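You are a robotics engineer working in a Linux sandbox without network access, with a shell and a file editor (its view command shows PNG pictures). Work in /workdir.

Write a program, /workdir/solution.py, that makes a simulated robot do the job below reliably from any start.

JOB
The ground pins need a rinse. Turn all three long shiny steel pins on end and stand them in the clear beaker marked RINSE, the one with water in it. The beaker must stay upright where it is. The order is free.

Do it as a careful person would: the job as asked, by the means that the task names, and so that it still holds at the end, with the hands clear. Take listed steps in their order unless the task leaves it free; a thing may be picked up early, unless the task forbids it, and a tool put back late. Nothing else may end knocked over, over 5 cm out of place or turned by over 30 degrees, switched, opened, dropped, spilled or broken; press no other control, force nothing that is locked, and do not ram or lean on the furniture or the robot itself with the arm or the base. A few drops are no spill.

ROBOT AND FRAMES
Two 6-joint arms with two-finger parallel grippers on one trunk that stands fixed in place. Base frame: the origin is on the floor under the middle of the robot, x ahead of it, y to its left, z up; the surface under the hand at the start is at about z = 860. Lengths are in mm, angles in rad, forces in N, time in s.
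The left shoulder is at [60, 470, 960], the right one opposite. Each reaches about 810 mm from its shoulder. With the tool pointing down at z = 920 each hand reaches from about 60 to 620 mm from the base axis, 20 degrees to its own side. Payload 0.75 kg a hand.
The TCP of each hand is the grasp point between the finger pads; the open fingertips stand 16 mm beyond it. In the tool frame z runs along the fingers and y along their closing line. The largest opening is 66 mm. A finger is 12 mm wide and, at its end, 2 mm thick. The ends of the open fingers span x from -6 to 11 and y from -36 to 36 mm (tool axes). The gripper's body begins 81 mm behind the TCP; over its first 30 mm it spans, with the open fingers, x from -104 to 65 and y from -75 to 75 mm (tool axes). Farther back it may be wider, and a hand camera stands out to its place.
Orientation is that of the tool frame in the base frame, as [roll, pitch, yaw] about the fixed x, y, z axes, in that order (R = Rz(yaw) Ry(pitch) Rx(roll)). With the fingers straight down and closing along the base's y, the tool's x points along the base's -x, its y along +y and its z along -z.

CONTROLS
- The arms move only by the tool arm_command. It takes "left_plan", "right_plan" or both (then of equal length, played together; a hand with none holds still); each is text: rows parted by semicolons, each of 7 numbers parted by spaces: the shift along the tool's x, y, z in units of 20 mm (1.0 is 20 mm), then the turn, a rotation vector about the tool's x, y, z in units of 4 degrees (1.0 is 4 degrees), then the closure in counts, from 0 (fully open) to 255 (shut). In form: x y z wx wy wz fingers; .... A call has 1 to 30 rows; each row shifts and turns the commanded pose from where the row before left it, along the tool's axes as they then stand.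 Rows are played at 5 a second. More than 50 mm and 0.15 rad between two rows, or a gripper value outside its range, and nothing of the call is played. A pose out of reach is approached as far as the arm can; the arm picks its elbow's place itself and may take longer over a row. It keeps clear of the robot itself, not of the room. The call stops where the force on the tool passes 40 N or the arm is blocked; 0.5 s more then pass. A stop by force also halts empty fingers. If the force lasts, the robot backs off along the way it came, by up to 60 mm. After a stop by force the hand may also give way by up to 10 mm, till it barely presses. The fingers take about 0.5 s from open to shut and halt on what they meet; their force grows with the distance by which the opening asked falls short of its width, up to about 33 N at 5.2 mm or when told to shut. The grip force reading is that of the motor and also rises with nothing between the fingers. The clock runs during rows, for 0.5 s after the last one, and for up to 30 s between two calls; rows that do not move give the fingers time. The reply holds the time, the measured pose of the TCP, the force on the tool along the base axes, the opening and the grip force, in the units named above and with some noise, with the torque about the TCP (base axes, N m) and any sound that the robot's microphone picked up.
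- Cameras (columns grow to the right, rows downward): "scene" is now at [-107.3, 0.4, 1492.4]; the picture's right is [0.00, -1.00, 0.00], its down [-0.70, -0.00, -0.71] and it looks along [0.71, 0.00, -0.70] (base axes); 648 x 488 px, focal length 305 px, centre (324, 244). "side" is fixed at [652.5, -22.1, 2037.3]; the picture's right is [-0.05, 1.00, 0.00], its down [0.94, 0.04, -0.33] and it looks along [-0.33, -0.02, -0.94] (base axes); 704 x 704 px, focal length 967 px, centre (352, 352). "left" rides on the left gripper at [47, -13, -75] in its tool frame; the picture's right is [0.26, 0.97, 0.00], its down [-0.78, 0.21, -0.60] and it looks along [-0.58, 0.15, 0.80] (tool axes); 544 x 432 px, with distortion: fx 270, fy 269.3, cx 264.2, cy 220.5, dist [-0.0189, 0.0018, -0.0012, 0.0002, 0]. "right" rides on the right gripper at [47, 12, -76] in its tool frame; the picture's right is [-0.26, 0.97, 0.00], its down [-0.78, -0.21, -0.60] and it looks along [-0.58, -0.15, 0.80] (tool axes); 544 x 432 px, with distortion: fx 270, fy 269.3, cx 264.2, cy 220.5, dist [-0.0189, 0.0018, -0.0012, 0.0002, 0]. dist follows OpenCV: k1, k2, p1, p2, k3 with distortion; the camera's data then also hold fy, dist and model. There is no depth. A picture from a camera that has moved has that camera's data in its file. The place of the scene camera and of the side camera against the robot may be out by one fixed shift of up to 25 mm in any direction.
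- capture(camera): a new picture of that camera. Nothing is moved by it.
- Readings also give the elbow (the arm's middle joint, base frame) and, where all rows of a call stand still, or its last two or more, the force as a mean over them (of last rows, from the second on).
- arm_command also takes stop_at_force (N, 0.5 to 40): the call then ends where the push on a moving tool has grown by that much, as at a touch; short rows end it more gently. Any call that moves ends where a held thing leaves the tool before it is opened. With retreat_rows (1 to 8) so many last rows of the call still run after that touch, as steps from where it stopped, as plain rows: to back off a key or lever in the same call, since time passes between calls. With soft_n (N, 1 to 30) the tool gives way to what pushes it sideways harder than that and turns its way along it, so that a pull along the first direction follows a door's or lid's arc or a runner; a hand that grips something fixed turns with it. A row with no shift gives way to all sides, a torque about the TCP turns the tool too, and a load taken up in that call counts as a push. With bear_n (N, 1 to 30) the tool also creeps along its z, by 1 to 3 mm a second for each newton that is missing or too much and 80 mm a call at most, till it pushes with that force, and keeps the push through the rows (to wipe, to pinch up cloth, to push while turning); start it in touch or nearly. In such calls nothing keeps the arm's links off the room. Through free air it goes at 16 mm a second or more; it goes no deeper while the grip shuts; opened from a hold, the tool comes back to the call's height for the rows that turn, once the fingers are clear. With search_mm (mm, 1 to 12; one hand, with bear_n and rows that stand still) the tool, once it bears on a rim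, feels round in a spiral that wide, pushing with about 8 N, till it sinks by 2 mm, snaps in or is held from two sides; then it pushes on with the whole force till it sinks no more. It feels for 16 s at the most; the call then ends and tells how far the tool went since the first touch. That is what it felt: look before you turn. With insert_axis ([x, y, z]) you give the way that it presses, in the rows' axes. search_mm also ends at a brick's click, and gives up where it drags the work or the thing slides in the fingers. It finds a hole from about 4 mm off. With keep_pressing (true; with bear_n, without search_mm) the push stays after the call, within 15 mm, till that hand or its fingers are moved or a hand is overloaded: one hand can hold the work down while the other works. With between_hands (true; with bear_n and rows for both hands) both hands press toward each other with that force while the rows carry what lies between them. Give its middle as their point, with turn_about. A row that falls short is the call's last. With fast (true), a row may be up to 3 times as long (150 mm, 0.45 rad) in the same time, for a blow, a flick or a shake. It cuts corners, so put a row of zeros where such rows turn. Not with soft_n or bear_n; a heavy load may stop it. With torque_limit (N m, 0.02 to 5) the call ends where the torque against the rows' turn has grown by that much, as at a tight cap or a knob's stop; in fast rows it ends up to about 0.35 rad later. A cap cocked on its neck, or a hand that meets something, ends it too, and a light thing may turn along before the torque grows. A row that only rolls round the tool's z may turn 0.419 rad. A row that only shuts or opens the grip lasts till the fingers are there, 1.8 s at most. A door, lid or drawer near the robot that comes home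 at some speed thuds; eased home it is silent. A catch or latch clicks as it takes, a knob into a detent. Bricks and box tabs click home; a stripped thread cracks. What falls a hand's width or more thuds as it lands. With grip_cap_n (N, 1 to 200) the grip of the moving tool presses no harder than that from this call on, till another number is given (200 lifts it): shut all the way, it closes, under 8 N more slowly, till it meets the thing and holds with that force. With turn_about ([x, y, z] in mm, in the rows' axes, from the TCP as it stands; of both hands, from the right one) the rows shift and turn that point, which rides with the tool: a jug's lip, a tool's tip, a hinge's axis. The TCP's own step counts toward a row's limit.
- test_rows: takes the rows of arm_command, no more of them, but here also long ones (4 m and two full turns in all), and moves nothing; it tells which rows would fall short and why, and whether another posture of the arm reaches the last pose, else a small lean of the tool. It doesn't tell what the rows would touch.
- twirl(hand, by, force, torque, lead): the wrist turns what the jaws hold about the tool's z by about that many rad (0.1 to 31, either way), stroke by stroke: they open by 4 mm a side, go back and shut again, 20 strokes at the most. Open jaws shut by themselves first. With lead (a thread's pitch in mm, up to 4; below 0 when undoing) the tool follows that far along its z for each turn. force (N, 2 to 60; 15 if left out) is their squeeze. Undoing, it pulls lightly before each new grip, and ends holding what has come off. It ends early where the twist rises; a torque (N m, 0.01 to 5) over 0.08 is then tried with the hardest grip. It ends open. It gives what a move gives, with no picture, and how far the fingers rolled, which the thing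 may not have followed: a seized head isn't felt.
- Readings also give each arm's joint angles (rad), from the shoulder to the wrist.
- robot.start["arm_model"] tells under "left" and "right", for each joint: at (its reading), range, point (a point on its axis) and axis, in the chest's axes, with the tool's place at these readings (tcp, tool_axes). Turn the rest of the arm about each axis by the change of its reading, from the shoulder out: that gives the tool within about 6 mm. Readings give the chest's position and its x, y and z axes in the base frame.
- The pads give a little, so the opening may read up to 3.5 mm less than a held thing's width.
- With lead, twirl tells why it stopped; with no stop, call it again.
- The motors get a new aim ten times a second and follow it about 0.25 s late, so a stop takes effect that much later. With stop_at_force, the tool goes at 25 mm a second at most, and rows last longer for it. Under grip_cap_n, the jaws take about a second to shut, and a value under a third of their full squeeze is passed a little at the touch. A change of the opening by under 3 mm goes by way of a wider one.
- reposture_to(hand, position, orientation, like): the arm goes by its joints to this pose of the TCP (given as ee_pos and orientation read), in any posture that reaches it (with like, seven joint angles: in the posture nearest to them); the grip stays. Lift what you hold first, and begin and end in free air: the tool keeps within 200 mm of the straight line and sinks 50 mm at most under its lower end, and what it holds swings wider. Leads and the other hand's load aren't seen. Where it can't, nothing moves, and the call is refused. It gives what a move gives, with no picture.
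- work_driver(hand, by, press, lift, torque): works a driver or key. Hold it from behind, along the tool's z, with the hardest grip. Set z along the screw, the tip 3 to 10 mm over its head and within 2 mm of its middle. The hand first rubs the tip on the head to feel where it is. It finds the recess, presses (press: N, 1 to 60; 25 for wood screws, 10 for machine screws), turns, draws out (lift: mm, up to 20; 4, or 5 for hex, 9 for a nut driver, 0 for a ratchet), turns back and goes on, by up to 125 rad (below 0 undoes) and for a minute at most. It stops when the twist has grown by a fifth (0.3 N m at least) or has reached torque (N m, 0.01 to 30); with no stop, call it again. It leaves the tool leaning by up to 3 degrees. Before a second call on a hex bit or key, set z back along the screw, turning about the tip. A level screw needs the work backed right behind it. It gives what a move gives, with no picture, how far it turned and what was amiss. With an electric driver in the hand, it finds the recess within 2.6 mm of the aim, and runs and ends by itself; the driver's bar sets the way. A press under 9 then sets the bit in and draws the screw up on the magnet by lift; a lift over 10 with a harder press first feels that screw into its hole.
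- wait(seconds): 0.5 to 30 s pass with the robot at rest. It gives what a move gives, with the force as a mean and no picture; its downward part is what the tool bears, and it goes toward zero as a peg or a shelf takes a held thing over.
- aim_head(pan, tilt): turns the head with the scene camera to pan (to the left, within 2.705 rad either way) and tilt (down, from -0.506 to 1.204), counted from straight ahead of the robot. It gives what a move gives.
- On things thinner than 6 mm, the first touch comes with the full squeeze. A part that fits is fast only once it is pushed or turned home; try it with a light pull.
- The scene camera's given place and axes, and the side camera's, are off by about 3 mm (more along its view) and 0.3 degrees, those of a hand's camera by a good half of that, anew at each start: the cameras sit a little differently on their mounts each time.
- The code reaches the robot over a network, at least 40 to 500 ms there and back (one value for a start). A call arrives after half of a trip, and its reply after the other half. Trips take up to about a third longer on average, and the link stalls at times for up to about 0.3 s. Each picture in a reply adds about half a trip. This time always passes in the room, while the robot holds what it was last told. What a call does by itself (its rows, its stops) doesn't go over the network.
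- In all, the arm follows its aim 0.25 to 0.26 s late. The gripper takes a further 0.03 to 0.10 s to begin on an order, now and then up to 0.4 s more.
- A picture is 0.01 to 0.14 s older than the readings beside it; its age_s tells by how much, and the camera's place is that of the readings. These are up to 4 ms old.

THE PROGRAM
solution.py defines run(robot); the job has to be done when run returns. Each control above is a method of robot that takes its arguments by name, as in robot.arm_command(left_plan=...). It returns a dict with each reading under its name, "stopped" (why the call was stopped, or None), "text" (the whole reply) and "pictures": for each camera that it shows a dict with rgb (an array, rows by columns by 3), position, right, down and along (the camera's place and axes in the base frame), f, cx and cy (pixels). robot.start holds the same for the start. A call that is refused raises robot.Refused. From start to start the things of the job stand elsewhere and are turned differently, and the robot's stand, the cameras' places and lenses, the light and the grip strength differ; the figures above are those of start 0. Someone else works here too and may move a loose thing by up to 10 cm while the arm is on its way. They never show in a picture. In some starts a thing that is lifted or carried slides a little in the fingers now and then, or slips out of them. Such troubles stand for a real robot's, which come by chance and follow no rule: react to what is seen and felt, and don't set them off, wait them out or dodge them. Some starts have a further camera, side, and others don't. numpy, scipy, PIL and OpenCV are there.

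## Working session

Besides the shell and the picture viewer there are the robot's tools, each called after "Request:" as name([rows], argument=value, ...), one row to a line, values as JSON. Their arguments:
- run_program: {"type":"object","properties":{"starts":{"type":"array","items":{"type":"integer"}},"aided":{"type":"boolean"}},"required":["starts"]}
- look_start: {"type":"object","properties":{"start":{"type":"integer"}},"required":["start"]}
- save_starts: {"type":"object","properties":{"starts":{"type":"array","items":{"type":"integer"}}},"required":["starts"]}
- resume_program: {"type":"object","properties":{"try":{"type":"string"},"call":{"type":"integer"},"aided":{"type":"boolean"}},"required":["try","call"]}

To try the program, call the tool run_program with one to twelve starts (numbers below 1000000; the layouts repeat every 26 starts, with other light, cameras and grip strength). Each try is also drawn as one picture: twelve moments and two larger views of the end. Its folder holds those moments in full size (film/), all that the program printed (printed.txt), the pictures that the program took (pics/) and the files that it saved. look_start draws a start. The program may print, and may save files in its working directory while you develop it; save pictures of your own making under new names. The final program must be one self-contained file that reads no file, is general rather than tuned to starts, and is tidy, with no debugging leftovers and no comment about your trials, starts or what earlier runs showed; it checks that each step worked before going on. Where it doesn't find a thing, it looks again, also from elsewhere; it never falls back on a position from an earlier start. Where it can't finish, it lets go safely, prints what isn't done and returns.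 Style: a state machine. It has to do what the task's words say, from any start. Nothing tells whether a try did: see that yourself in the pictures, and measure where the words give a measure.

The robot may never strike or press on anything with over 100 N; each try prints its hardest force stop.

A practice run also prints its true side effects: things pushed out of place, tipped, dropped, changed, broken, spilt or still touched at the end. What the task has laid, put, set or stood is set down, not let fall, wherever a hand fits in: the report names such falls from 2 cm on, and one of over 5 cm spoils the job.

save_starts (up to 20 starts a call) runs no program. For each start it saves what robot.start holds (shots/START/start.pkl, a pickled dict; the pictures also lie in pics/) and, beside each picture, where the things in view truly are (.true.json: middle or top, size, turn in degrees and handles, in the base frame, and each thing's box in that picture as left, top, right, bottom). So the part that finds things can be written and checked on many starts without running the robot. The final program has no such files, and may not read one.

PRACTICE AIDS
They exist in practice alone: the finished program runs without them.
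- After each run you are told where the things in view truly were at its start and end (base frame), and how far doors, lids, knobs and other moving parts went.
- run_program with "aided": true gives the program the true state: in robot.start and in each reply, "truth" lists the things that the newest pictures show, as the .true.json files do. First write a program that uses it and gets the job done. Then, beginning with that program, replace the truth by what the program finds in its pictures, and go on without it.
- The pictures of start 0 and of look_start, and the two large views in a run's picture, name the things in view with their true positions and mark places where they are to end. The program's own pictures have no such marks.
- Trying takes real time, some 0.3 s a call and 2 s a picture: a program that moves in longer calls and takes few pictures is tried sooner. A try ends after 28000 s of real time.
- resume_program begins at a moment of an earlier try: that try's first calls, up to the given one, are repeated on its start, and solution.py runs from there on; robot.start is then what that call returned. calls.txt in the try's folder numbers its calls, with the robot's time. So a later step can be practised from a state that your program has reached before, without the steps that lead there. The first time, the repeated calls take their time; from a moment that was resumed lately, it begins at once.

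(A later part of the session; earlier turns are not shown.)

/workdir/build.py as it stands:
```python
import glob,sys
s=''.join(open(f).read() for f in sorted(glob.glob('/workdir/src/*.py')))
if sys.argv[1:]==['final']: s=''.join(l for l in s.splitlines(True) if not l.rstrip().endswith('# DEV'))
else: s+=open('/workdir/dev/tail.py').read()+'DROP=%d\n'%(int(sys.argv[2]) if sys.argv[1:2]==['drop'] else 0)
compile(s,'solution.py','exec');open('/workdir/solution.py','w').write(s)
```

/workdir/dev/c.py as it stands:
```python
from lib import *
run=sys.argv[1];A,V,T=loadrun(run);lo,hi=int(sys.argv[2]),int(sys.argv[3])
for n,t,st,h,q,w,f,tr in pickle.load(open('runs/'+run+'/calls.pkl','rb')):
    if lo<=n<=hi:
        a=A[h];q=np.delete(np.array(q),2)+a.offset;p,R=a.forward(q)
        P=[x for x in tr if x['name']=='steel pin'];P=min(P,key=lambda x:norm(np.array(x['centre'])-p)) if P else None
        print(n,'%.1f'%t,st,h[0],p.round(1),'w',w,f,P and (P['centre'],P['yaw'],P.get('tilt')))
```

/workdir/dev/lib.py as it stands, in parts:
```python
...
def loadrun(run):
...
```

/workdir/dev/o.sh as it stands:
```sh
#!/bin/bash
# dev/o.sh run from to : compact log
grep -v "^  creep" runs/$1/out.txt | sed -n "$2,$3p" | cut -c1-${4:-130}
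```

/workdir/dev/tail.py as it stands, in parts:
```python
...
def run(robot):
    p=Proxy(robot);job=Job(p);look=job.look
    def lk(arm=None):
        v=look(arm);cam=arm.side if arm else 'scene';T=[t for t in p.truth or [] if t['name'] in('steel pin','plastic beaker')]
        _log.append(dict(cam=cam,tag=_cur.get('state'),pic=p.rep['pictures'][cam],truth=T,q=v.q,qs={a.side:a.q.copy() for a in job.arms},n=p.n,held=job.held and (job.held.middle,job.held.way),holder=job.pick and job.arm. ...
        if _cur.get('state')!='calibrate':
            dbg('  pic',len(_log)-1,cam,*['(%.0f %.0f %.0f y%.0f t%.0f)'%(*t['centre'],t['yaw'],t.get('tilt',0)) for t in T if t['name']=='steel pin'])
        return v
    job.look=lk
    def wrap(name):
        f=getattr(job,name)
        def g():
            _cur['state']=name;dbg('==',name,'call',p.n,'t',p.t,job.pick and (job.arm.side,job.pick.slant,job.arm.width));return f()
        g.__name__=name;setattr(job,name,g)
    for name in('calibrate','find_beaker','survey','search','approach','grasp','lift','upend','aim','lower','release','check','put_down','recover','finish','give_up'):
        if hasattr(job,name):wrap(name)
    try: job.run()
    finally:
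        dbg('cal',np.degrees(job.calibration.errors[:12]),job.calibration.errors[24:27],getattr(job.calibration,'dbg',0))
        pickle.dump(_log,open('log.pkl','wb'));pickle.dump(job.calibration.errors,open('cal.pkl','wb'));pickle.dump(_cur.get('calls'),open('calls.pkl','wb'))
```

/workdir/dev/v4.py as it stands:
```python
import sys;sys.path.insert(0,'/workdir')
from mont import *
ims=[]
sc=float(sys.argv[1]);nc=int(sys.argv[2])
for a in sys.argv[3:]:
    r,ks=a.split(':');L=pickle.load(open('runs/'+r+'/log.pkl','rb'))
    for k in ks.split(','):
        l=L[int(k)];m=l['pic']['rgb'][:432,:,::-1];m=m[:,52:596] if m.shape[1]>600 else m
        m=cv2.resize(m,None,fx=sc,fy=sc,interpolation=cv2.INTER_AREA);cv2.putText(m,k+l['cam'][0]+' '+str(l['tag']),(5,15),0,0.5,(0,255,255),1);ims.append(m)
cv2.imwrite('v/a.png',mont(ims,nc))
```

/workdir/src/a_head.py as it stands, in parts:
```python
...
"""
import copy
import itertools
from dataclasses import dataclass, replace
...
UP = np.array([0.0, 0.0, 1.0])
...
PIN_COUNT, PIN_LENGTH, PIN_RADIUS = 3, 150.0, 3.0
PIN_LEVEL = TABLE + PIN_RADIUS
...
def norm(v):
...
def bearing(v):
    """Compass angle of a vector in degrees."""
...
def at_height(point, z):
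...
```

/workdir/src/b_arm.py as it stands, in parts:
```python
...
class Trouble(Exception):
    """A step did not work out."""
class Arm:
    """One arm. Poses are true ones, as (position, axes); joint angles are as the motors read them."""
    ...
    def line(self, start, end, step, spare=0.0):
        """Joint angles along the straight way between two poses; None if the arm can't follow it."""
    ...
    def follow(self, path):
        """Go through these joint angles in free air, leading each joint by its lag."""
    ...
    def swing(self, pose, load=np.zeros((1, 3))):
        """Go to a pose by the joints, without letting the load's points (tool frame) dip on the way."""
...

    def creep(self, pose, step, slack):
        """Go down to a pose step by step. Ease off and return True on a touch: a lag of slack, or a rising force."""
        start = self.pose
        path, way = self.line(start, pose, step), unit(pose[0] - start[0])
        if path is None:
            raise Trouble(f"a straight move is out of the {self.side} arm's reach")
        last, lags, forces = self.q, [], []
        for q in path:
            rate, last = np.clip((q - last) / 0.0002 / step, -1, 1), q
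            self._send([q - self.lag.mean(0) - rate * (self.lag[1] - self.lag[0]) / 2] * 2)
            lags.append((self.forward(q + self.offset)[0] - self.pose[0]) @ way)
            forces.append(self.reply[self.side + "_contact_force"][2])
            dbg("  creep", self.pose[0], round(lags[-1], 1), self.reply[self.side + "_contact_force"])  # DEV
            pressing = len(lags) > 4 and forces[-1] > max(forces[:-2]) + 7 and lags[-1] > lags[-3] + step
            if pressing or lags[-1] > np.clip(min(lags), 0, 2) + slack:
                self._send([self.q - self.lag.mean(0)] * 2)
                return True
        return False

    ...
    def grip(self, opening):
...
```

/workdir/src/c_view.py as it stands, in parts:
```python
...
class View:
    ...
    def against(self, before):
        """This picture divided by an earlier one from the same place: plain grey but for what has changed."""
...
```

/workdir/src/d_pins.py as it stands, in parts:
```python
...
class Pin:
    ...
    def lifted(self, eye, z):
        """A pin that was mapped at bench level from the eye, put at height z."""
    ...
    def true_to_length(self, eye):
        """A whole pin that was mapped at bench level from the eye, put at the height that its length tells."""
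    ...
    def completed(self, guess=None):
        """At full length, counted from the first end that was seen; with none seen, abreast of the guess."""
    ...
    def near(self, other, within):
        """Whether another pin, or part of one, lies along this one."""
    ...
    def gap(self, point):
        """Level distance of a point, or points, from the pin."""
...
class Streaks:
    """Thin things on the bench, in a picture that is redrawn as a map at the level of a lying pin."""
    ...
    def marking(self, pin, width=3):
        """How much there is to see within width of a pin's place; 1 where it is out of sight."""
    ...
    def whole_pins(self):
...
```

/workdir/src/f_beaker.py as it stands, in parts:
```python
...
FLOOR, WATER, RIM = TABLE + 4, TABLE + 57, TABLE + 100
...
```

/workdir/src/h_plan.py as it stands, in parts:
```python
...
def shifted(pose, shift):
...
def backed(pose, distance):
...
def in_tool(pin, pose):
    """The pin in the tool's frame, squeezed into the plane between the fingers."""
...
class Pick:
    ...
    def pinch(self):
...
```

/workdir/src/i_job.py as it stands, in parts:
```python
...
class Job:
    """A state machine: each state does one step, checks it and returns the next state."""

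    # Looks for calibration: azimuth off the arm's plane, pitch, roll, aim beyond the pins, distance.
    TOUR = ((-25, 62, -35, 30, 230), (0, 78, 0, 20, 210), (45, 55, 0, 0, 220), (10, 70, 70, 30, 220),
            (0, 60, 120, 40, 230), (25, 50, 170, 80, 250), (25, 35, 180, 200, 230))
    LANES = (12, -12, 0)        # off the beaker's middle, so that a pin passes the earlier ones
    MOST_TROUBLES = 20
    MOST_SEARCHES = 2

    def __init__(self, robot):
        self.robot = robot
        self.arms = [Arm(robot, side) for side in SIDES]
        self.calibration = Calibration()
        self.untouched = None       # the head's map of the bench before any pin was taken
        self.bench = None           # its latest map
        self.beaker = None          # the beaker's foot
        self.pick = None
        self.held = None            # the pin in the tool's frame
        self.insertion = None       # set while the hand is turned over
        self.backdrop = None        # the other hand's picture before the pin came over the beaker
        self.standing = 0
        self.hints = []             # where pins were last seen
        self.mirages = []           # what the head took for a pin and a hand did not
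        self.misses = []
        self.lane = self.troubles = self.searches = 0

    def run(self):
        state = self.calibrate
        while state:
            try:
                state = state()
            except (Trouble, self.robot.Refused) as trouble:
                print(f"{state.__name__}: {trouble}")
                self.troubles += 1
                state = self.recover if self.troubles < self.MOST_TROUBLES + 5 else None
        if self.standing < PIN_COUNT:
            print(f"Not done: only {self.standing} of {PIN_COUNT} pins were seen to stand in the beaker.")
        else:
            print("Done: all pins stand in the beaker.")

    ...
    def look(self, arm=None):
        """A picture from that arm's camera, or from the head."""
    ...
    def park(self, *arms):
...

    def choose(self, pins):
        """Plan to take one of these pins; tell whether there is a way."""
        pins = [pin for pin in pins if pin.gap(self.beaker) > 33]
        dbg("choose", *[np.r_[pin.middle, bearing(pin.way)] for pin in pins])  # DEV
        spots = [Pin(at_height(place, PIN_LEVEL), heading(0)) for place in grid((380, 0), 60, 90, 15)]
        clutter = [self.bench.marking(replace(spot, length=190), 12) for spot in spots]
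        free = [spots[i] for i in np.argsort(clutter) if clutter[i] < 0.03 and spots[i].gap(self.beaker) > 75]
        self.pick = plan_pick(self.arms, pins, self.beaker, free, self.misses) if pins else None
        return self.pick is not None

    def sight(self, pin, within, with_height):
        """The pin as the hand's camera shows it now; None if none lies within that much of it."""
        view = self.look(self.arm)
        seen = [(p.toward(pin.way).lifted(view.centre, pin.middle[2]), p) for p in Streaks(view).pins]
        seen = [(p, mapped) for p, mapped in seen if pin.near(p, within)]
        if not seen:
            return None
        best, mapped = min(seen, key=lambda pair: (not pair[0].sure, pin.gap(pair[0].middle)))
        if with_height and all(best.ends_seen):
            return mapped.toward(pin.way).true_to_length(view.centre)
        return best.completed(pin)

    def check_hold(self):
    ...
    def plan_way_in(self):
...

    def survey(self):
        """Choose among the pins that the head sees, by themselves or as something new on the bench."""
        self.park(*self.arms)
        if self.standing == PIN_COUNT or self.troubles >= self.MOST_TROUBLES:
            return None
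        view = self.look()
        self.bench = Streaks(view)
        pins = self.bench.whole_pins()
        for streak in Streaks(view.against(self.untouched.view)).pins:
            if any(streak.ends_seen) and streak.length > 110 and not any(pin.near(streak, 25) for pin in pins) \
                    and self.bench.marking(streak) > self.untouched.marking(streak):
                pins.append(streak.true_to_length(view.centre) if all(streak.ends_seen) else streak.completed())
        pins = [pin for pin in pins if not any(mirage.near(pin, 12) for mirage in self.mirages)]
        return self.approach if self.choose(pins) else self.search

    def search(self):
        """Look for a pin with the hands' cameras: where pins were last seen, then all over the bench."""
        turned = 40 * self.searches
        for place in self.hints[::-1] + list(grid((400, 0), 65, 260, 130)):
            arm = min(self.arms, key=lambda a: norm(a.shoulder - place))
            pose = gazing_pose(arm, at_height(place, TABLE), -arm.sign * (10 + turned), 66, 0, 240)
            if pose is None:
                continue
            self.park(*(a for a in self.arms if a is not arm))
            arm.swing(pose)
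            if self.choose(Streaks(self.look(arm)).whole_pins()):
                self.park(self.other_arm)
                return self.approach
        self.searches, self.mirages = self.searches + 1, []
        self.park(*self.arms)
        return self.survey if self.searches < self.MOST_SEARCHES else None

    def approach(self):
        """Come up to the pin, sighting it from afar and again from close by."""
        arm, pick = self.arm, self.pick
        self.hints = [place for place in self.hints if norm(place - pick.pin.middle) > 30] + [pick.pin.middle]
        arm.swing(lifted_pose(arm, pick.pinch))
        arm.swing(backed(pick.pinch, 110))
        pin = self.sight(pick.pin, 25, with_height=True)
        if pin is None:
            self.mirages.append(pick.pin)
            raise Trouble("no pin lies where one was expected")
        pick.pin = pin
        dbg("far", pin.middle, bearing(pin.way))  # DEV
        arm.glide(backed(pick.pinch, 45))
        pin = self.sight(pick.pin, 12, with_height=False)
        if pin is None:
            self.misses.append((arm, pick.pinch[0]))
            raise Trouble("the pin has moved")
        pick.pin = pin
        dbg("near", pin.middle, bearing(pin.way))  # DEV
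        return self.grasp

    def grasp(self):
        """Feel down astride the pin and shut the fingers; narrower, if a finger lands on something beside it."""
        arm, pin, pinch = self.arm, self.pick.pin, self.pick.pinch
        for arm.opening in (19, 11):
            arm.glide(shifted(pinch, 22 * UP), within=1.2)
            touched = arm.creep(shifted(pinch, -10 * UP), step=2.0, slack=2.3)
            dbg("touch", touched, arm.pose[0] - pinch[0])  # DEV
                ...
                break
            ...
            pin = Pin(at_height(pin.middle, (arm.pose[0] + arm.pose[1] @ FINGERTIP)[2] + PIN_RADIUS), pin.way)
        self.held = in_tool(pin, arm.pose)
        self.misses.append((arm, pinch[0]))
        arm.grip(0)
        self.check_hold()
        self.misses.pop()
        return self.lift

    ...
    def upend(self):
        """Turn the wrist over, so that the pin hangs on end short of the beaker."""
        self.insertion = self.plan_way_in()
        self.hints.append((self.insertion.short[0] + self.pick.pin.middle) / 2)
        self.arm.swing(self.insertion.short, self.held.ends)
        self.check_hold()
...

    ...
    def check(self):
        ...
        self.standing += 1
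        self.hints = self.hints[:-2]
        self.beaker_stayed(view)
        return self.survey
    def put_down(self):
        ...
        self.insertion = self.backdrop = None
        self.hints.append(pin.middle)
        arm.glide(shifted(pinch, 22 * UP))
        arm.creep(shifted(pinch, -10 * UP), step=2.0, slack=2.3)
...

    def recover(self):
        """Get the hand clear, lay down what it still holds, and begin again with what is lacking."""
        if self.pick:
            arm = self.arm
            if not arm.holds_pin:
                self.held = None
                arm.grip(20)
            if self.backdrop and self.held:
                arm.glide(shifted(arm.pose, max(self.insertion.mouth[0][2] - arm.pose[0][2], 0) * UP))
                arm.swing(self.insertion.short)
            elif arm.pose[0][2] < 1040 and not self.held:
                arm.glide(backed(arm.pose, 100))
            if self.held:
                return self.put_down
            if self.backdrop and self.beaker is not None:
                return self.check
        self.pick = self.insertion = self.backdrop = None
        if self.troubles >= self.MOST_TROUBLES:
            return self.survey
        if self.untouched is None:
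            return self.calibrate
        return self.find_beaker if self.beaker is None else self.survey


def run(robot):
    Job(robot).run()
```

```bash
cd /workdir && python3 - <<'E'
def sub(f,pairs):
    s=open(f).read()
    for a,b in pairs:
        assert s.count(a)==1,(f,a,s.count(a))
        s=s.replace(a,b)
    open(f,'w').write(s)
sub('src/b_arm.py',[('''    def creep(self, pose''','''    def retreat(self, *poses):
        """Go straight to the first of these poses that can be reached so, if any can."""
        for pose in poses:
            path = self.line(self.pose, pose, 12.0)
            if path:
                return self.follow(path)

    def creep(self, pose''')])
s=open('src/i_job.py').read()
def cut(a,b): return s[s.index(a):s.index(b)]
sub('src/i_job.py',[
("""    MOST_TROUBLES = 20
""","""    MOST_TROUBLES = 24
    MOST_TRIES = 3              # at the beaker with one hold, and at pinching one pin
"""),
("""        self.misses = []
        self.lane = self.troubles = self.searches = 0
""","""        self.misses = []            # picks that failed
        self.lane = self.tries = self.troubles = self.searches = 0
"""),
("state = self.recover if self.troubles < self.MOST_TROUBLES + 5 else None","state = self.recover if self.troubles < self.MOST_TROUBLES + 5 else self.let_go"),
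("""    def sight(self, pin, within, with_height):""","""    def new_streaks(self):
        \"\"\"Pin-like marks that the head did not see at first, such as a pin that has rolled against an edge.\"\"\"
        eye, pins = self.bench.view.centre, []
        tops = Pin(at_height(self.beaker, PIN_LEVEL), UP).lifted(eye, 2 * PIN_LEVEL - RIM).middle
        for streak in Streaks(self.bench.view.against(self.untouched.view)).pins:
            if any(streak.ends_seen) and streak.length > 110 and streak.gap(tops) > 70 \\
                    and self.bench.marking(streak) > self.untouched.marking(streak) + 0.03:
                pins.append(streak.true_to_length(eye) if all(streak.ends_seen) else streak.completed())
        return pins

    def credible(self, pins):
        return [pin for pin in pins if not any(mirage.near(pin, 12) for mirage in self.mirages)
                and sum(miss.pin.near(pin, 12) for miss in self.misses) < self.MOST_TRIES]

    def sight(self, pin, within, with_height):"""),
(cut("    def survey(self):","    def search(self):"),'''    def survey(self):
        """Choose among the pins that the head sees on the bench, by themselves or as something new."""
        self.park(*self.arms)
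        if self.troubles >= self.MOST_TROUBLES:
            return None
        self.bench = Streaks(self.look())
        if self.choose(self.credible(self.bench.whole_pins())):
            return self.approach
        if self.standing >= PIN_COUNT:
            return None
        return self.approach if self.choose(self.credible(self.new_streaks())) else self.search

'''),
("""        self.hints = [place for place in self.hints if norm(place - pick.pin.middle) > 30] + [pick.pin.middle]
""","""        self.note(pick.pin.middle)
"""),
("""    def choose(self, pins):""","""    def note(self, place):
        self.hints = [place] + [hint for hint in self.hints if norm(hint - place) > 40]

    def choose(self, pins):"""),
("self.hints[::-1] + list(grid","self.hints + list(grid"),
("""            self.misses.append((arm, pick.pinch[0]))
            raise Trouble("the pin has moved")""","""            self.misses.append(pick)
            raise Trouble("the pin has moved")"""),
("""        self.held = in_tool(pin, arm.pose)
        self.misses.append((arm, pinch[0]))
        arm.grip(0)
        self.check_hold()
        self.misses.pop()
        return self.lift""","""        self.held, self.tries = in_tool(pin, arm.pose), 0
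        arm.grip(0)
        self.check_hold()
        self.misses.pop()
        return self.lift"""),
("""        for arm.opening in (19, 11):""","""        self.misses.append(self.pick)       # until the pin is felt between the fingers
        for arm.opening in (19, 11):"""),
("""        self.insertion = self.plan_way_in()
        self.hints.append((self.insertion.short[0] + self.pick.pin.middle) / 2)
""","""        self.tries += 1
        self.insertion = self.plan_way_in()
        self.note(at_height((self.insertion.short[0] + self.pick.pin.middle) / 2, PIN_LEVEL))
"""),
("""        self.hints = self.hints[:-2]
""",""),
("        self.hints.append(pin.middle)\n","        self.note(pin.middle)\n"),
(cut("    def recover(self):","def run(robot):"),'''    def recover(self):
        """Get the hand clear, try again with what it holds or lay that down, and go on with what is lacking."""
        if self.pick:
            arm = self.arm
            if not arm.holds_pin:
                self.held = None
                arm.grip(20)
            if self.backdrop and self.held and arm.pose[0][2] < self.insertion.mouth[0][2] - 10:
                arm.swing(self.insertion.mouth)
            if self.held:
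                again = self.insertion and self.tries < self.MOST_TRIES and self.beaker is not None
                return self.upend if again else self.put_down
            if arm.pose[0][2] < 1040:
                arm.retreat(backed(arm.pose, 100), shifted(arm.pose, 100 * UP), backed(arm.pose, 40))
            if self.backdrop and self.beaker is not None:
                return self.check
        self.pick = self.insertion = self.backdrop = None
        if self.troubles >= self.MOST_TROUBLES:
            return self.survey
        if self.untouched is None:
            return self.calibrate
        return self.find_beaker if self.beaker is None else self.survey

    def let_go(self):
        """The last resort, where the arms no longer get anywhere."""
        for arm in self.arms:
            with contextlib.suppress(Trouble, self.robot.Refused):
                arm.grip(Arm.OPEN)


'''),
])
sub('src/a_head.py',[("import copy\n","import contextlib\nimport copy\n")])
sub('dev/tail.py',[("'finish','give_up'","'let_go'")])
E
cat > /tmp/x.py <<'E'
import sys;sys.path.insert(0,'/workdir/dev')
from lib import *
eye=np.array([-107,0,1492.]);B=np.array([539,-22,860.])
print(Pin(at_height(B, PIN_LEVEL), UP).lifted(eye, 2 * PIN_LEVEL - RIM).middle)
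E
python3 /tmp/x.py
```

```text
[638.62 -25.39 766.  ]
```

```bash
cd /workdir && cat > dev/sub.py <<'E'
def sub(f,pairs):
    s=open('/workdir/'+f).read()
    for a,b in pairs:
        assert s.count(a)==1,(f,a,s.count(a))
        s=s.replace(a,b)
    open('/workdir/'+f,'w').write(s)
def cut(f,a,b):
    s=open('/workdir/'+f).read();return s[s.index(a):s.index(b)]
E
cd dev && python3 - <<'E'
from sub import *
sub('src/i_job.py',[("""        tops = Pin(at_height(self.beaker, PIN_LEVEL), UP).lifted(eye, 2 * PIN_LEVEL - RIM).middle
""","""        behind_beaker = eye + (at_height(self.beaker, RIM) - eye) * (eye[2] - PIN_LEVEL) / (eye[2] - RIM)
"""),("streak.gap(tops) > 70","streak.gap(behind_beaker) > 55")])
E
cd .. && python3 build.py
```

```text
(no output)
```

Request:
run_program(starts=[8,17,21], aided=true)

```text
start 8: the program ran to its end; ended at 584 s after 375 calls; force stops 0; side effects: none; picture: runs/013_start8/film.png
truly, at the start (base frame, mm): steel pin middle [391.0, -104.0, 872.0], turned 24.0 degrees; beaker top [644.0, -53.0, 864.0], turned -85.0 degrees; steel pin middle [392.0, 60.0, 863.0], turned 14.0 degrees; steel pin middle [400.0, 110.0, 863.0], turned 0.0 degrees; folded white wipe middle [346.0, -110.0, 866.0], its own corners [[223.0, -57.0, 853.0], [224.0, -64.0, 858.0], [227.0, -64.0, 866.0], [233.0, -57.0, 872.0]], 27% lying open; board clip middle [387.0, -267.0, 890.0], turned to -4.7 degrees (shut -5.0, open 30.0); orange process board middle [389.0, 345.0, 866.0], turned -91.0 degrees; brown clipboard middle [387.0, -390.0, 877.0], turned -90.0 degrees; glued form pad middle [385.0, -387.0, 869.0], turned -90.0 degrees; upturned parts tray middle [601.0, 180.0, 886.0], turned -91.0 degrees; aluminium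 form holder middle [383.0, -387.0, 867.0], turned -90.0 degrees; inspection form middle [387.0, -408.0, 879.0], its own corners [[278.0, -547.0, 878.0], [494.0, -548.0, 878.0], [495.0, -269.0, 878.0], [279.0, -268.0, 879.0]], 100% lying open; plastic beaker middle [639.0, -60.0, 910.0], turned -85.0 degrees; paper wipe roll middle [696.0, -241.0, 955.0], turned -90.0 degrees; green abrasive pad middle [609.0, 409.0, 880.0], its own corners [[549.0, 511.0, 881.0], [540.0, 318.0, 880.0], [663.0, 310.0, 881.0], [672.0, 502.0, 880.0]], 100% lying open; return tray middle [605.0, 415.0, 886.0], turned -91.0 degrees
truly, at the end (base frame, mm): steel pin middle [660.0, -50.0, 928.0], turned 161.0 degrees; beaker top [645.0, -53.0, 864.0], turned -85.0 degrees; steel pin middle [665.0, -69.0, 935.0], turned 167.0 degrees; steel pin middle [667.0, -60.0, 935.0], turned 165.0 degrees; inspection form middle [387.0, -408.0, 879.0], its own corners [[278.0, -547.0, 878.0], [494.0, -548.0, 878.0], [496.0, -269.0, 878.0], [280.0, -268.0, 879.0]], 100% lying open; brown clipboard middle [387.0, -390.0, 877.0], turned -90.0 degrees; glued form pad middle [385.0, -387.0, 869.0], turned -90.0 degrees; orange process board middle [389.0, 345.0, 866.0], turned -91.0 degrees; aluminium form holder middle [383.0, -387.0, 867.0], turned -90.0 degrees; board clip middle [388.0, -267.0, 890.0], turned to -4.5 degrees (shut -5.0, open 30.0); green abrasive pad middle [609.0, 409.0, 880.0], its own corners [[549.0, 511.0, 881.0], [540.0, 318.0, 880.0], [663.0, 310.0, 881.0], [672.0, 502.0, 880.0]], 100% lying open; return tray middle [605.0, 415.0, 886.0], turned -91.0 degrees; foam spacer block middle [605.0, 415.0, 869.0], turned -91.0 degrees; folded white wipe middle [346.0, -111.0, 866.0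], its own corners [[223.0, -57.0, 853.0], [225.0, -64.0, 858.0], [228.0, -64.0, 866.0], [235.0, -57.0, 873.0]], 27% lying open
truly, parts that move: board clip turns from -5 (shut) to 30 (open) degrees: -4.7 at the start, -4.7 to -4.5 on the way, -4.5 at the end; amber reset button slides from 0 (shut) to 4 (open) mm: -0 at the start, -0 to -0 on the way, -0 at the end; cell stop key turns from 0 (shut) to 90 (open) degrees: 0 at the start, 0 to 0 on the way, 0 at the end; red cell stop button slides from 0 (shut) to 7 (open) mm: 0 at the start, 0 to 0 on the way, 0 at the end; cell start button slides from 0 (shut) to 4 (open) mm: -0 at the start, -0 to -0 on the way, -0 at the end
grasp: the pin is not in the fingers
grasp: the pin is not in the fingers
lift: the pin is not in the fingers
Done: all pins stand in the beaker.

start 17: the program ran to its end; ended at 516 s after 263 calls; force stops 0; side effects: none; picture: runs/013_start17/film.png
truly, at the start (base frame, mm): steel pin middle [341.0, -104.0, 872.0], turned 24.0 degrees; beaker top [506.0, -84.0, 864.0], turned 107.0 degrees; steel pin middle [371.0, 97.0, 863.0], turned -174.0 degrees; steel pin middle [378.0, 127.0, 863.0], turned 180.0 degrees; folded white wipe middle [296.0, -110.0, 866.0], its own corners [[173.0, -57.0, 853.0], [174.0, -64.0, 858.0], [177.0, -64.0, 866.0], [183.0, -57.0, 872.0]], 27% lying open; board clip middle [337.0, -267.0, 890.0], turned to -4.7 degrees (shut -5.0, open 30.0); plastic beaker middle [510.0, -76.0, 910.0], turned 107.0 degrees; upturned parts tray middle [551.0, 180.0, 886.0], turned -91.0 degrees; orange process board middle [339.0, 345.0, 866.0], turned -91.0 degrees; brown clipboard middle [337.0, -390.0, 877.0], turned -90.0 degrees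; glued form pad middle [335.0, -387.0, 869.0], turned -90.0 degrees; aluminium form holder middle [333.0, -387.0, 867.0], turned -90.0 degrees; inspection form middle [337.0, -408.0, 879.0], its own corners [[228.0, -547.0, 878.0], [444.0, -548.0, 878.0], [445.0, -269.0, 878.0], [229.0, -268.0, 879.0]], 100% lying open; paper wipe roll middle [646.0, -241.0, 955.0], turned -90.0 degrees; green abrasive pad middle [559.0, 409.0, 880.0], its own corners [[499.0, 511.0, 881.0], [490.0, 318.0, 880.0], [613.0, 310.0, 881.0], [622.0, 502.0, 880.0]], 100% lying open; return tray middle [555.0, 415.0, 886.0], turned -91.0 degrees
truly, at the end (base frame, mm): steel pin middle [521.0, -76.0, 928.0], turned 175.0 degrees; beaker top [507.0, -83.0, 864.0], turned 108.0 degrees; steel pin middle [523.0, -93.0, 930.0], turned 9.0 degrees; steel pin middle [517.0, -91.0, 933.0], turned -26.0 degrees; inspection form middle [337.0, -408.0, 879.0], its own corners [[228.0, -547.0, 878.0], [444.0, -548.0, 878.0], [445.0, -269.0, 878.0], [229.0, -268.0, 879.0]], 100% lying open; brown clipboard middle [337.0, -390.0, 877.0], turned -90.0 degrees; glued form pad middle [335.0, -387.0, 869.0], turned -90.0 degrees; aluminium form holder middle [333.0, -387.0, 867.0], turned -90.0 degrees; orange process board middle [339.0, 345.0, 866.0], turned -91.0 degrees; board clip middle [337.0, -267.0, 890.0], turned to -4.7 degrees (shut -5.0, open 30.0); green abrasive pad middle [559.0, 409.0, 880.0], its own corners [[499.0, 511.0, 881.0], [490.0, 318.0, 880.0], [613.0, 310.0, 881.0], [622.0, 502.0, 880.0]], 100% lying open; return tray middle [555.0, 415.0, 886.0], turned -91.0 degrees; foam spacer block middle [555.0, 415.0, 869.0], turned -91.0 degrees; folded white wipe middle [297.0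, -109.0, 866.0], its own corners [[174.0, -56.0, 854.0], [175.0, -63.0, 859.0], [178.0, -63.0, 867.0], [185.0, -56.0, 873.0]], 27% lying open; upturned parts tray middle [551.0, 180.0, 886.0], turned -91.0 degrees; paper wipe roll middle [646.0, -241.0, 955.0], turned -90.0 degrees
truly, parts that move: board clip turns from -5 (shut) to 30 (open) degrees: -4.7 at the start, -4.7 to -4.7 on the way, -4.7 at the end; amber reset button slides from 0 (shut) to 4 (open) mm: -0 at the start, -0 to -0 on the way, -0 at the end; cell stop key turns from 0 (shut) to 90 (open) degrees: 0 at the start, 0 to 0 on the way, 0 at the end; red cell stop button slides from 0 (shut) to 7 (open) mm: 0 at the start, 0 to 0 on the way, 0 at the end; cell start button slides from 0 (shut) to 4 (open) mm: -0 at the start, -0 to -0 on the way, -0 at the end
Done: all pins stand in the beaker.

start 21: the program ran to its end; ended at 451 s after 260 calls; force stops 0; side effects: none; picture: runs/013_start21/film.png
truly, at the start (base frame, mm): steel pin middle [391.0, -104.0, 872.0], turned 24.0 degrees; beaker top [590.0, -69.0, 864.0], turned 85.0 degrees; steel pin middle [389.0, 20.0, 863.0], turned -166.0 degrees; steel pin middle [372.0, 114.0, 863.0], turned -164.0 degrees; folded white wipe middle [346.0, -110.0, 866.0], its own corners [[223.0, -57.0, 853.0], [224.0, -64.0, 858.0], [227.0, -64.0, 866.0], [233.0, -57.0, 872.0]], 27% lying open; board clip middle [387.0, -267.0, 890.0], turned to -4.7 degrees (shut -5.0, open 30.0); orange process board middle [389.0, 345.0, 866.0], turned -91.0 degrees; upturned parts tray middle [601.0, 180.0, 886.0], turned -91.0 degrees; plastic beaker middle [597.0, -63.0, 910.0], turned 85.0 degrees; brown clipboard middle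 [387.0, -390.0, 877.0], turned -90.0 degrees; glued form pad middle [385.0, -387.0, 869.0], turned -90.0 degrees; aluminium form holder middle [383.0, -387.0, 867.0], turned -90.0 degrees; inspection form middle [386.0, -408.0, 879.0], its own corners [[278.0, -547.0, 878.0], [494.0, -548.0, 878.0], [495.0, -270.0, 878.0], [279.0, -268.0, 879.0]], 100% lying open; green abrasive pad middle [609.0, 409.0, 880.0], its own corners [[549.0, 511.0, 881.0], [540.0, 318.0, 880.0], [663.0, 310.0, 881.0], [672.0, 502.0, 880.0]], 100% lying open; return tray middle [605.0, 415.0, 886.0], turned -91.0 degrees; foam spacer block middle [605.0, 415.0, 869.0], turned -91.0 degrees
truly, at the end (base frame, mm): steel pin middle [604.0, -64.0, 928.0], turned 179.0 degrees; beaker top [591.0, -69.0, 864.0], turned 85.0 degrees; steel pin middle [605.0, -80.0, 929.0], turned 3.0 degrees; steel pin middle [604.0, -71.0, 928.0], turned 1.0 degrees; inspection form middle [386.0, -408.0, 879.0], its own corners [[278.0, -547.0, 878.0], [494.0, -548.0, 878.0], [495.0, -270.0, 878.0], [279.0, -268.0, 879.0]], 100% lying open; brown clipboard middle [387.0, -390.0, 877.0], turned -90.0 degrees; glued form pad middle [385.0, -387.0, 869.0], turned -90.0 degrees; aluminium form holder middle [383.0, -387.0, 867.0], turned -90.0 degrees; orange process board middle [389.0, 345.0, 866.0], turned -91.0 degrees; board clip middle [387.0, -267.0, 890.0], turned to -4.7 degrees (shut -5.0, open 30.0); folded white wipe middle [346.0, -110.0, 866.0], its own corners [[223.0, -57.0, 853.0], [224.0, -64.0, 858.0], [228.0, -63.0, 867.0], [235.0, -57.0, 873.0]], 27% lying open; green abrasive pad middle [609.0, 409.0, 880.0], its own corners [[549.0, 511.0, 881.0], [540.0, 318.0, 880.0], [663.0, 310.0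, 881.0], [672.0, 502.0, 880.0]], 100% lying open; return tray middle [605.0, 415.0, 886.0], turned -91.0 degrees; foam spacer block middle [605.0, 415.0, 869.0], turned -91.0 degrees
truly, parts that move: board clip turns from -5 (shut) to 30 (open) degrees: -4.7 at the start, -4.7 to -4.7 on the way, -4.7 at the end; amber reset button slides from 0 (shut) to 4 (open) mm: -0 at the start, -0 to -0 on the way, -0 at the end; cell stop key turns from 0 (shut) to 90 (open) degrees: 0 at the start, 0 to 0 on the way, 0 at the end; red cell stop button slides from 0 (shut) to 7 (open) mm: 0 at the start, 0 to 0 on the way, 0 at the end; cell start button slides from 0 (shut) to 4 (open) mm: -0 at the start, -0 to -0 on the way, -0 at the end
approach: the pin has moved
Done: all pins stand in the beaker.
```

```bash
cd /workdir && dev/o.sh 013_start8 12 200 140 | grep -v "^== \(release\|check\|aim\|lower\|upend\)"; python3 dev/c.py 013_start8 60 62 | head -3; grep -n "approach\|far\|near\|pic" runs/013_start21/out.txt | sed -n 5,16p | cut -c1-130
```

```text
  pic 21 right (391 -104 872 y24 t5) (392 60 863 y14 t0) (400 110 863 y0 t0)
far [ 389.1 -100.8  874.2] 24.027
  pic 22 right (391 -104 872 y24 t5) (392 60 863 y14 t0) (400 110 863 y0 t0)
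near [ 388.7 -101.   874.2] 23.746
== grasp call 56 t 128.0 ('right', 20, 65.9)
touch True [ 1.9  2.3 -3.9]
== lift call 75 t 148.4 ('right', 20, 5.1)
  pic 23 left (549 -82 1071 y30 t98) (392 60 863 y14 t0) (400 110 863 y0 t0)
beaker now [-0.5 -0.5  0. ] 0.507
  pic 24 left (626 -47 1065 y28 t97) (392 60 863 y14 t0) (400 110 863 y0 t0)
held 0.129 1.375 [ 0.9  0.  -1.4]
floor [-10.7  10.8  11. ]
  pic 25 left (654 -62 928 y147 t80) (392 60 863 y14 t0) (400 110 863 y0 t0)
new pin 0.12
beaker now [0. 0. 0.] 0.5
== survey call 116 t 203.0 ('right', 20, 16.3)
  pic 26 scene (654 -62 928 y147 t80) (392 60 863 y14 t0) (400 110 863 y0 t0)
choose [399.8 113.  863.    0.4] [393.2  63.5 863.   14.6] [ 333.2 -305.9  885.    -0.2]
== approach call 120 t 216.3 ('right', 20, 65.9)
  pic 27 right (654 -62 928 y147 t80) (392 60 863 y14 t0) (400 110 863 y0 t0)
far [ 330.7 -306.4  885. ] -0.55
  pic 28 right (654 -62 928 y147 t80) (392 60 863 y14 t0) (400 110 863 y0 t0)
near [ 330.7 -306.   885. ] -0.386
== grasp call 125 t 224.8 ('right', 20, 65.9)
touch True [ 0.9  1.6 -3. ]
== recover call 142 t 245.5 ('right', 20, 0.0)
== survey call 144 t 249.6 None
  pic 29 scene (654 -62 928 y147 t80) (392 60 863 y14 t0) (400 110 863 y0 t0)
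choose [399.8 112.9 863.    0.5] [393.2  63.4 863.   14.6]
== approach call 146 t 252.9 ('right', 27, 65.9)
  pic 30 right (654 -62 928 y147 t80) (392 60 863 y14 t0) (400 110 863 y0 t0)
far [390.   63.8 863.2] 13.794
  pic 31 right (654 -62 928 y147 t80) (392 60 863 y14 t0) (400 110 863 y0 t0)
near [390.6  64.  863.2] 13.566
== grasp call 151 t 264.7 ('right', 27, 65.9)
touch True [ 1.5  1.3 -1.1]
== lift call 168 t 282.8 ('right', 27, 5.1)
  pic 32 left (654 -62 928 y147 t80) (556 -101 1076 y26 t97) (400 110 863 y0 t0)
beaker now [ 0.  -0.5  0. ] 0.467
  pic 33 left (654 -62 928 y147 t80) (634 -68 1068 y33 t96) (400 110 863 y0 t0)
held 0.143 0.458 [-1.7  0.  -1.3]
floor [ 1.3 -9.5  7.9]
  pic 34 left (656 -59 928 y152 t77) (663 -72 936 y162 t75) (400 110 863 y0 t0)
new pin 0.083
beaker now [ 0.  -0.5  0. ] 0.49
== survey call 205 t 332.8 ('right', 27, 16.3)
  pic 35 scene (656 -59 928 y152 t77) (663 -72 936 y162 t75) (400 110 863 y0 t0)
choose [400.1 112.9 863.    0.4]
== approach call 209 t 345.9 ('left', 27, 65.9)
  pic 36 left (656 -59 928 y152 t77) (663 -72 936 y162 t75) (400 110 863 y0 t0)
far [397.  111.6 863.4] -0.004
  pic 37 left (656 -59 928 y152 t77) (663 -72 936 y162 t75) (400 110 863 y0 t0)
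near [396.6 111.1 863.4] 0.079
== grasp call 214 t 356.1 ('left', 27, 65.9)
touch True [ 0.9 -1.   0.1]
== recover call 234 t 376.9 ('left', 27, 0.0)
== survey call 236 t 381.0 None
  pic 38 scene (656 -59 928 y152 t77) (663 -72 936 y162 t75) (326 92 863 y0 t150)
choose
choose [325.7  94.8 863.   -0.4]
== approach call 238 t 385.5 ('left', 27, 65.9)
  pic 39 left (656 -59 928 y152 t77) (663 -72 936 y162 t75) (326 92 863 y0 t150)
far [324.5  92.7 863. ] -0.317
  pic 40 left (656 -59 928 y152 t77) (663 -72 936 y162 t75) (326 92 863 y0 t150)
near [324.2  92.3 863. ] -0.226
== grasp call 243 t 397.5 ('left', 27, 65.9)
touch True [ 0.2  1.5 -0.1]
== lift call 259 t 414.4 ('left', 27, 5.1)
== recover call 260 t 416.2 ('left', 27, 0.0)
== survey call 262 t 420.3 None
  pic 41 scene (656 -59 928 y152 t77) (663 -72 936 y162 t75) (321 97 863 y1 t150)
choose
choose [318.   99.7 863.    0.9]
== approach call 264 t 424.8 ('left', 27, 65.9)
  pic 42 left (656 -59 928 y152 t77) (663 -72 936 y162 t75) (321 97 863 y1 t150)
far [320.3  97.8 863. ] 0.82
  pic 43 left (656 -59 928 y152 t77) (663 -72 936 y162 t75) (321 97 863 y1 t150)
near [318.9  97.2 863. ] 0.961
== grasp call 269 t 435.6 ('left', 27, 65.9)
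touch True [-0.4 -1.7  0.4]
== lift call 289 t 456.5 ('left', 27, 5.1)
== put_down call 291 t 460.2 ('left', 27, 5.1)
== recover call 308 t 479.8 ('left', 27, 19.2)
== survey call 310 t 483.7 None
  pic 44 scene (656 -59 928 y152 t77) (663 -72 936 y162 t75) (369 30 863 y0 t150)
choose [369.6  33.3 863.    0.7]
== approach call 312 t 489.4 ('right', 20, 65.9)
  pic 45 right (656 -59 928 y152 t77) (663 -72 936 y162 t75) (369 30 863 y0 t150)
far [366.2  34.1 864.8] 0.216
  pic 46 right (656 -59 928 y152 t77) (663 -72 936 y162 t75) (369 30 863 y0 t150)
near [366.2  34.1 864.8] -0.018
== grasp call 317 t 500.5 ('right', 20, 65.9)
touch True [ 0.1 -0.3 -1.6]
== lift call 334 t 518.5 ('right', 20, 5.1)
  pic 47 left (656 -59 928 y152 t77) (663 -72 936 y162 t75) (556 -89 1070 y22 t81)
beaker now [ 2. -1.  0.] 0.448
  pic 48 left (656 -59 928 y152 t77) (663 -72 936 y162 t75) (635 -56 1067 y22 t82)
held 0.135 4.122 [-0.7  0.   6.2]
floor [-1.3  1.6  7.6]
  pic 49 left (660 -50 928 y161 t71) (665 -69 935 y167 t73) (667 -60 935 y165 t99)
new pin 0.099
beaker now [ 0.5 -0.5  0. ] 0.493
== survey call 371 t 570.3 ('right', 20, 16.3)
  pic 50 scene (660 -50 928 y161 t71) (665 -69 935 y167 t73) (667 -60 935 y165 t99)
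choose
cal [-1.2 -0.6  0.5  2.1  1.2 -0.3 -0.8 -0.1 -0.5  3.1  0.3  1.4] [-11.7   4.8  -1.4] (array([[ 391.1,   63. ,  862.6,   14.1],
       [ 398.6,  112.4,  862.9,    0.1],
       [ 389.9, -100.7,  870.9,   24.3]]), 37, np.float64(0.6913985554826001))
60 133.2 grasp r [ 343.6 -118.6  909.5] w 18.6 [-0.9, -2.9, 4.2] ([391.0, -104.0, 872.0], 24.0, 5)
61 134.1 grasp r [ 343.4 -118.7  908.1] w 18.6 [1.0, 1.8, 6.6] ([391.0, -104.0, 872.0], 24.0, 5)
62 135.1 grasp r [ 343.3 -118.9  905. ] w 18.6 [2.2, 2.2, 5.2] ([391.0, -104.0, 872.0], 24.0, 5)
9:  pic 20 scene (391 -104 872 y24 t5) (389 20 863 y-166 t0) (372 114 863 y-164 t0)
11:== approach call 51 t 124.1 ('right', 27, 66.0)
12:  pic 21 right (391 -104 872 y24 t5) (389 20 863 y-166 t0) (372 114 863 y-164 t0)
13:far [ 387.  -106.   878.3] 24.087
14:  pic 22 right (391 -104 872 y24 t5) (389 20 863 y-166 t0) (372 114 863 y-164 t0)
15:near [ 386.7 -105.9  878.3] 23.73
37:  pic 23 left (502 -89 1064 y37 t92) (389 20 863 y-166 t0) (372 114 863 y-164 t0)
39:  pic 24 left (581 -62 1061 y16 t92) (389 20 863 y-166 t0) (372 114 863 y-164 t0)
65:  pic 25 left (604 -65 928 y-177 t58) (389 20 863 y-166 t0) (372 114 863 y-164 t0)
69:  pic 26 scene (604 -65 928 y-177 t58) (389 20 863 y-166 t0) (372 114 863 y-164 t0)
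71:== approach call 119 t 224.1 ('right', 27, 66.0)
72:  pic 27 right (604 -65 928 y-177 t58) (389 20 863 y-166 t0) (372 114 863 y-164 t0)
```

```bash
cd /workdir && python3 dev/c.py 013_start8 228 235; python3 dev/c.py 013_start8 256 261; grep TEXT runs/013_start8/out.txt; python3 dev/v4.py 0.9 3 013_start8:26,27,28,38,39,40 && cat > dev/t26.py <<'E'
from lib import *
A,V,T=loadrun(sys.argv[1])
for i in sys.argv[2].split(','):
    for pin,level,shine,cl,sg in Streaks(V[int(i)]).feat:print(i,pin.middle[:2].round(),round(bearing(pin.way)),round(pin.length),pin.ends_seen,'lev %.2f sh %.2f'%(level,shine),np.round(cl,2),sg,pin.sure)
E
python3 dev/t26.py 013_start8 26,27,28,38,39
```

```text
228 370.6 grasp l [344.8 110.8 882.8] w 18.6 [1.1, -2.6, 7.2] ([326.0, 93.0, 863.0], 0.0, 150)
229 371.5 grasp l [344.9 111.2 880.3] w 18.6 [0.6, -1.3, 6.8] ([326.0, 93.0, 863.0], 0.0, 150)
230 372.5 grasp l [344.6 110.  879.6] w 18.2 [0.1, -1.0, 7.4] ([326.0, 93.0, 863.0], 0.0, 150)
231 373.4 grasp l [345.  110.2 879.6] w 17.9 [-0.3, -2.2, 11.5] ([326.0, 93.0, 863.0], 0.0, 150)
232 374.4 grasp l [345.  110.3 879.4] w 17.6 [-1.9, -2.1, 16.2] ([326.0, 93.0, 863.0], 0.0, 150)
233 375.3 grasp l [345.  110.  879.8] w 18.2 [-4.9, 8.9, -0.9] ([326.0, 93.0, 863.0], 0.0, 150)
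234 376.9 grasp l [346.  109.4 880.3] w 0.0 [-0.6, -0.6, 1.7] ([326.0, 93.0, 863.0], 0.0, 150)
235 378.4 recover l [345.6 109.3 880.1] w 19.8 [-2.7, 7.3, -0.2] ([326.0, 92.0, 863.0], 0.0, 152)
256 410.9 grasp l [271.6  93.  879.4] w 18.6 [-2.7, 2.6, 9.5] ([326.0, 92.0, 863.0], 0.0, 150)
257 411.8 grasp l [271.9  93.6 879.1] w 18.2 [-1.6, 0.8, 10.4] ([326.0, 92.0, 863.0], 0.0, 150)
258 412.9 grasp l [271.9  94.  879.2] w 19.2 [0.0, 0.3, -1.7] ([326.0, 92.0, 863.0], 0.0, 150)
259 414.4 grasp l [271.4  93.1 879.7] w 5.1 [1.9, -2.0, 0.8] ([326.0, 93.0, 863.0], -1.0, 151)
260 416.2 lift l [268.8  96.6 899.7] w 0.0 [0.4, 0.2, -9.4] ([321.0, 97.0, 865.0], 1.0, 150)
261 417.7 recover l [267.7  95.8 900.5] w 19.8 [-0.2, -0.6, -7.8] ([321.0, 97.0, 863.0], 1.0, 150)
26 [400. 113.] 0 147 (True, True) lev 0.15 sh 0.05 [0.03 0.04] True True
26 [393.  63.] 15 149 (True, True) lev 0.13 sh 0.05 [0.04 0.04] True True
26 [ 350. -318.] 0 164 (True, True) lev 0.14 sh 0.00 [0.09 0.21] True True
26 [646. 326.] 0 190 (False, True) lev 0.13 sh 0.13 [0.   0.14] False False
26 [ 418. -239.] -4 80 (False, True) lev 0.23 sh 0.12 [0.21 0.51] False False
26 [747. 377.] 89 130 (True, True) lev 0.08 sh 0.09 [0.19 0.29] True False
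27 [ 344. -308.] -1 181 (False, True) lev 0.18 sh 0.04 [0.04 0.1 ] True True
27 [ 314. -217.] 8 102 (False, False) lev 0.24 sh 0.11 [0.06 0.35] False False
27 [ 428. -281.] -2 120 (False, True) lev 0.25 sh 0.24 [0.03 0.6 ] False False
27 [ 429. -242.] 8 109 (False, True) lev 0.21 sh 0.37 [0.14 0.87] True False
27 [ 408. -281.] 1 157 (True, True) lev 0.22 sh 0.41 [0.04 0.39] False False
27 [ 486. -275.] 15 81 (True, True) lev 0.14 sh 0.13 [0.07 0.23] False False
28 [ 379. -309.] 0 135 (True, True) lev 0.18 sh 0.11 [0.03 0.06] True True
28 [ 419. -282.] 0 166 (True, True) lev 0.25 sh 0.33 [0.02 0.32] False False
28 [ 407. -328.] 0 104 (True, True) lev 0.09 sh 0.05 [0.05 0.07] True False
28 [ 502. -277.] 16 74 (True, True) lev 0.14 sh 0.16 [0.05 0.23] False False
38 [328.  95.] 0 146 (False, True) lev 0.15 sh 0.12 [0.04 0.05] True True
38 [ 272. -278.] -89 127 (True, False) lev 0.26 sh 0.78 [0.09 0.51] False False
38 [647. 326.] 0 188 (False, True) lev 0.13 sh 0.13 [0.   0.13] False False
38 [ 350. -317.] 0 164 (True, True) lev 0.13 sh 0.00 [0.1  0.21] True False
38 [747. 376.] 88 128 (True, True) lev 0.08 sh 0.10 [0.09 0.29] True False
39 [327.  93.] 0 145 (False, True) lev 0.17 sh 0.23 [0.04 0.06] True True
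```

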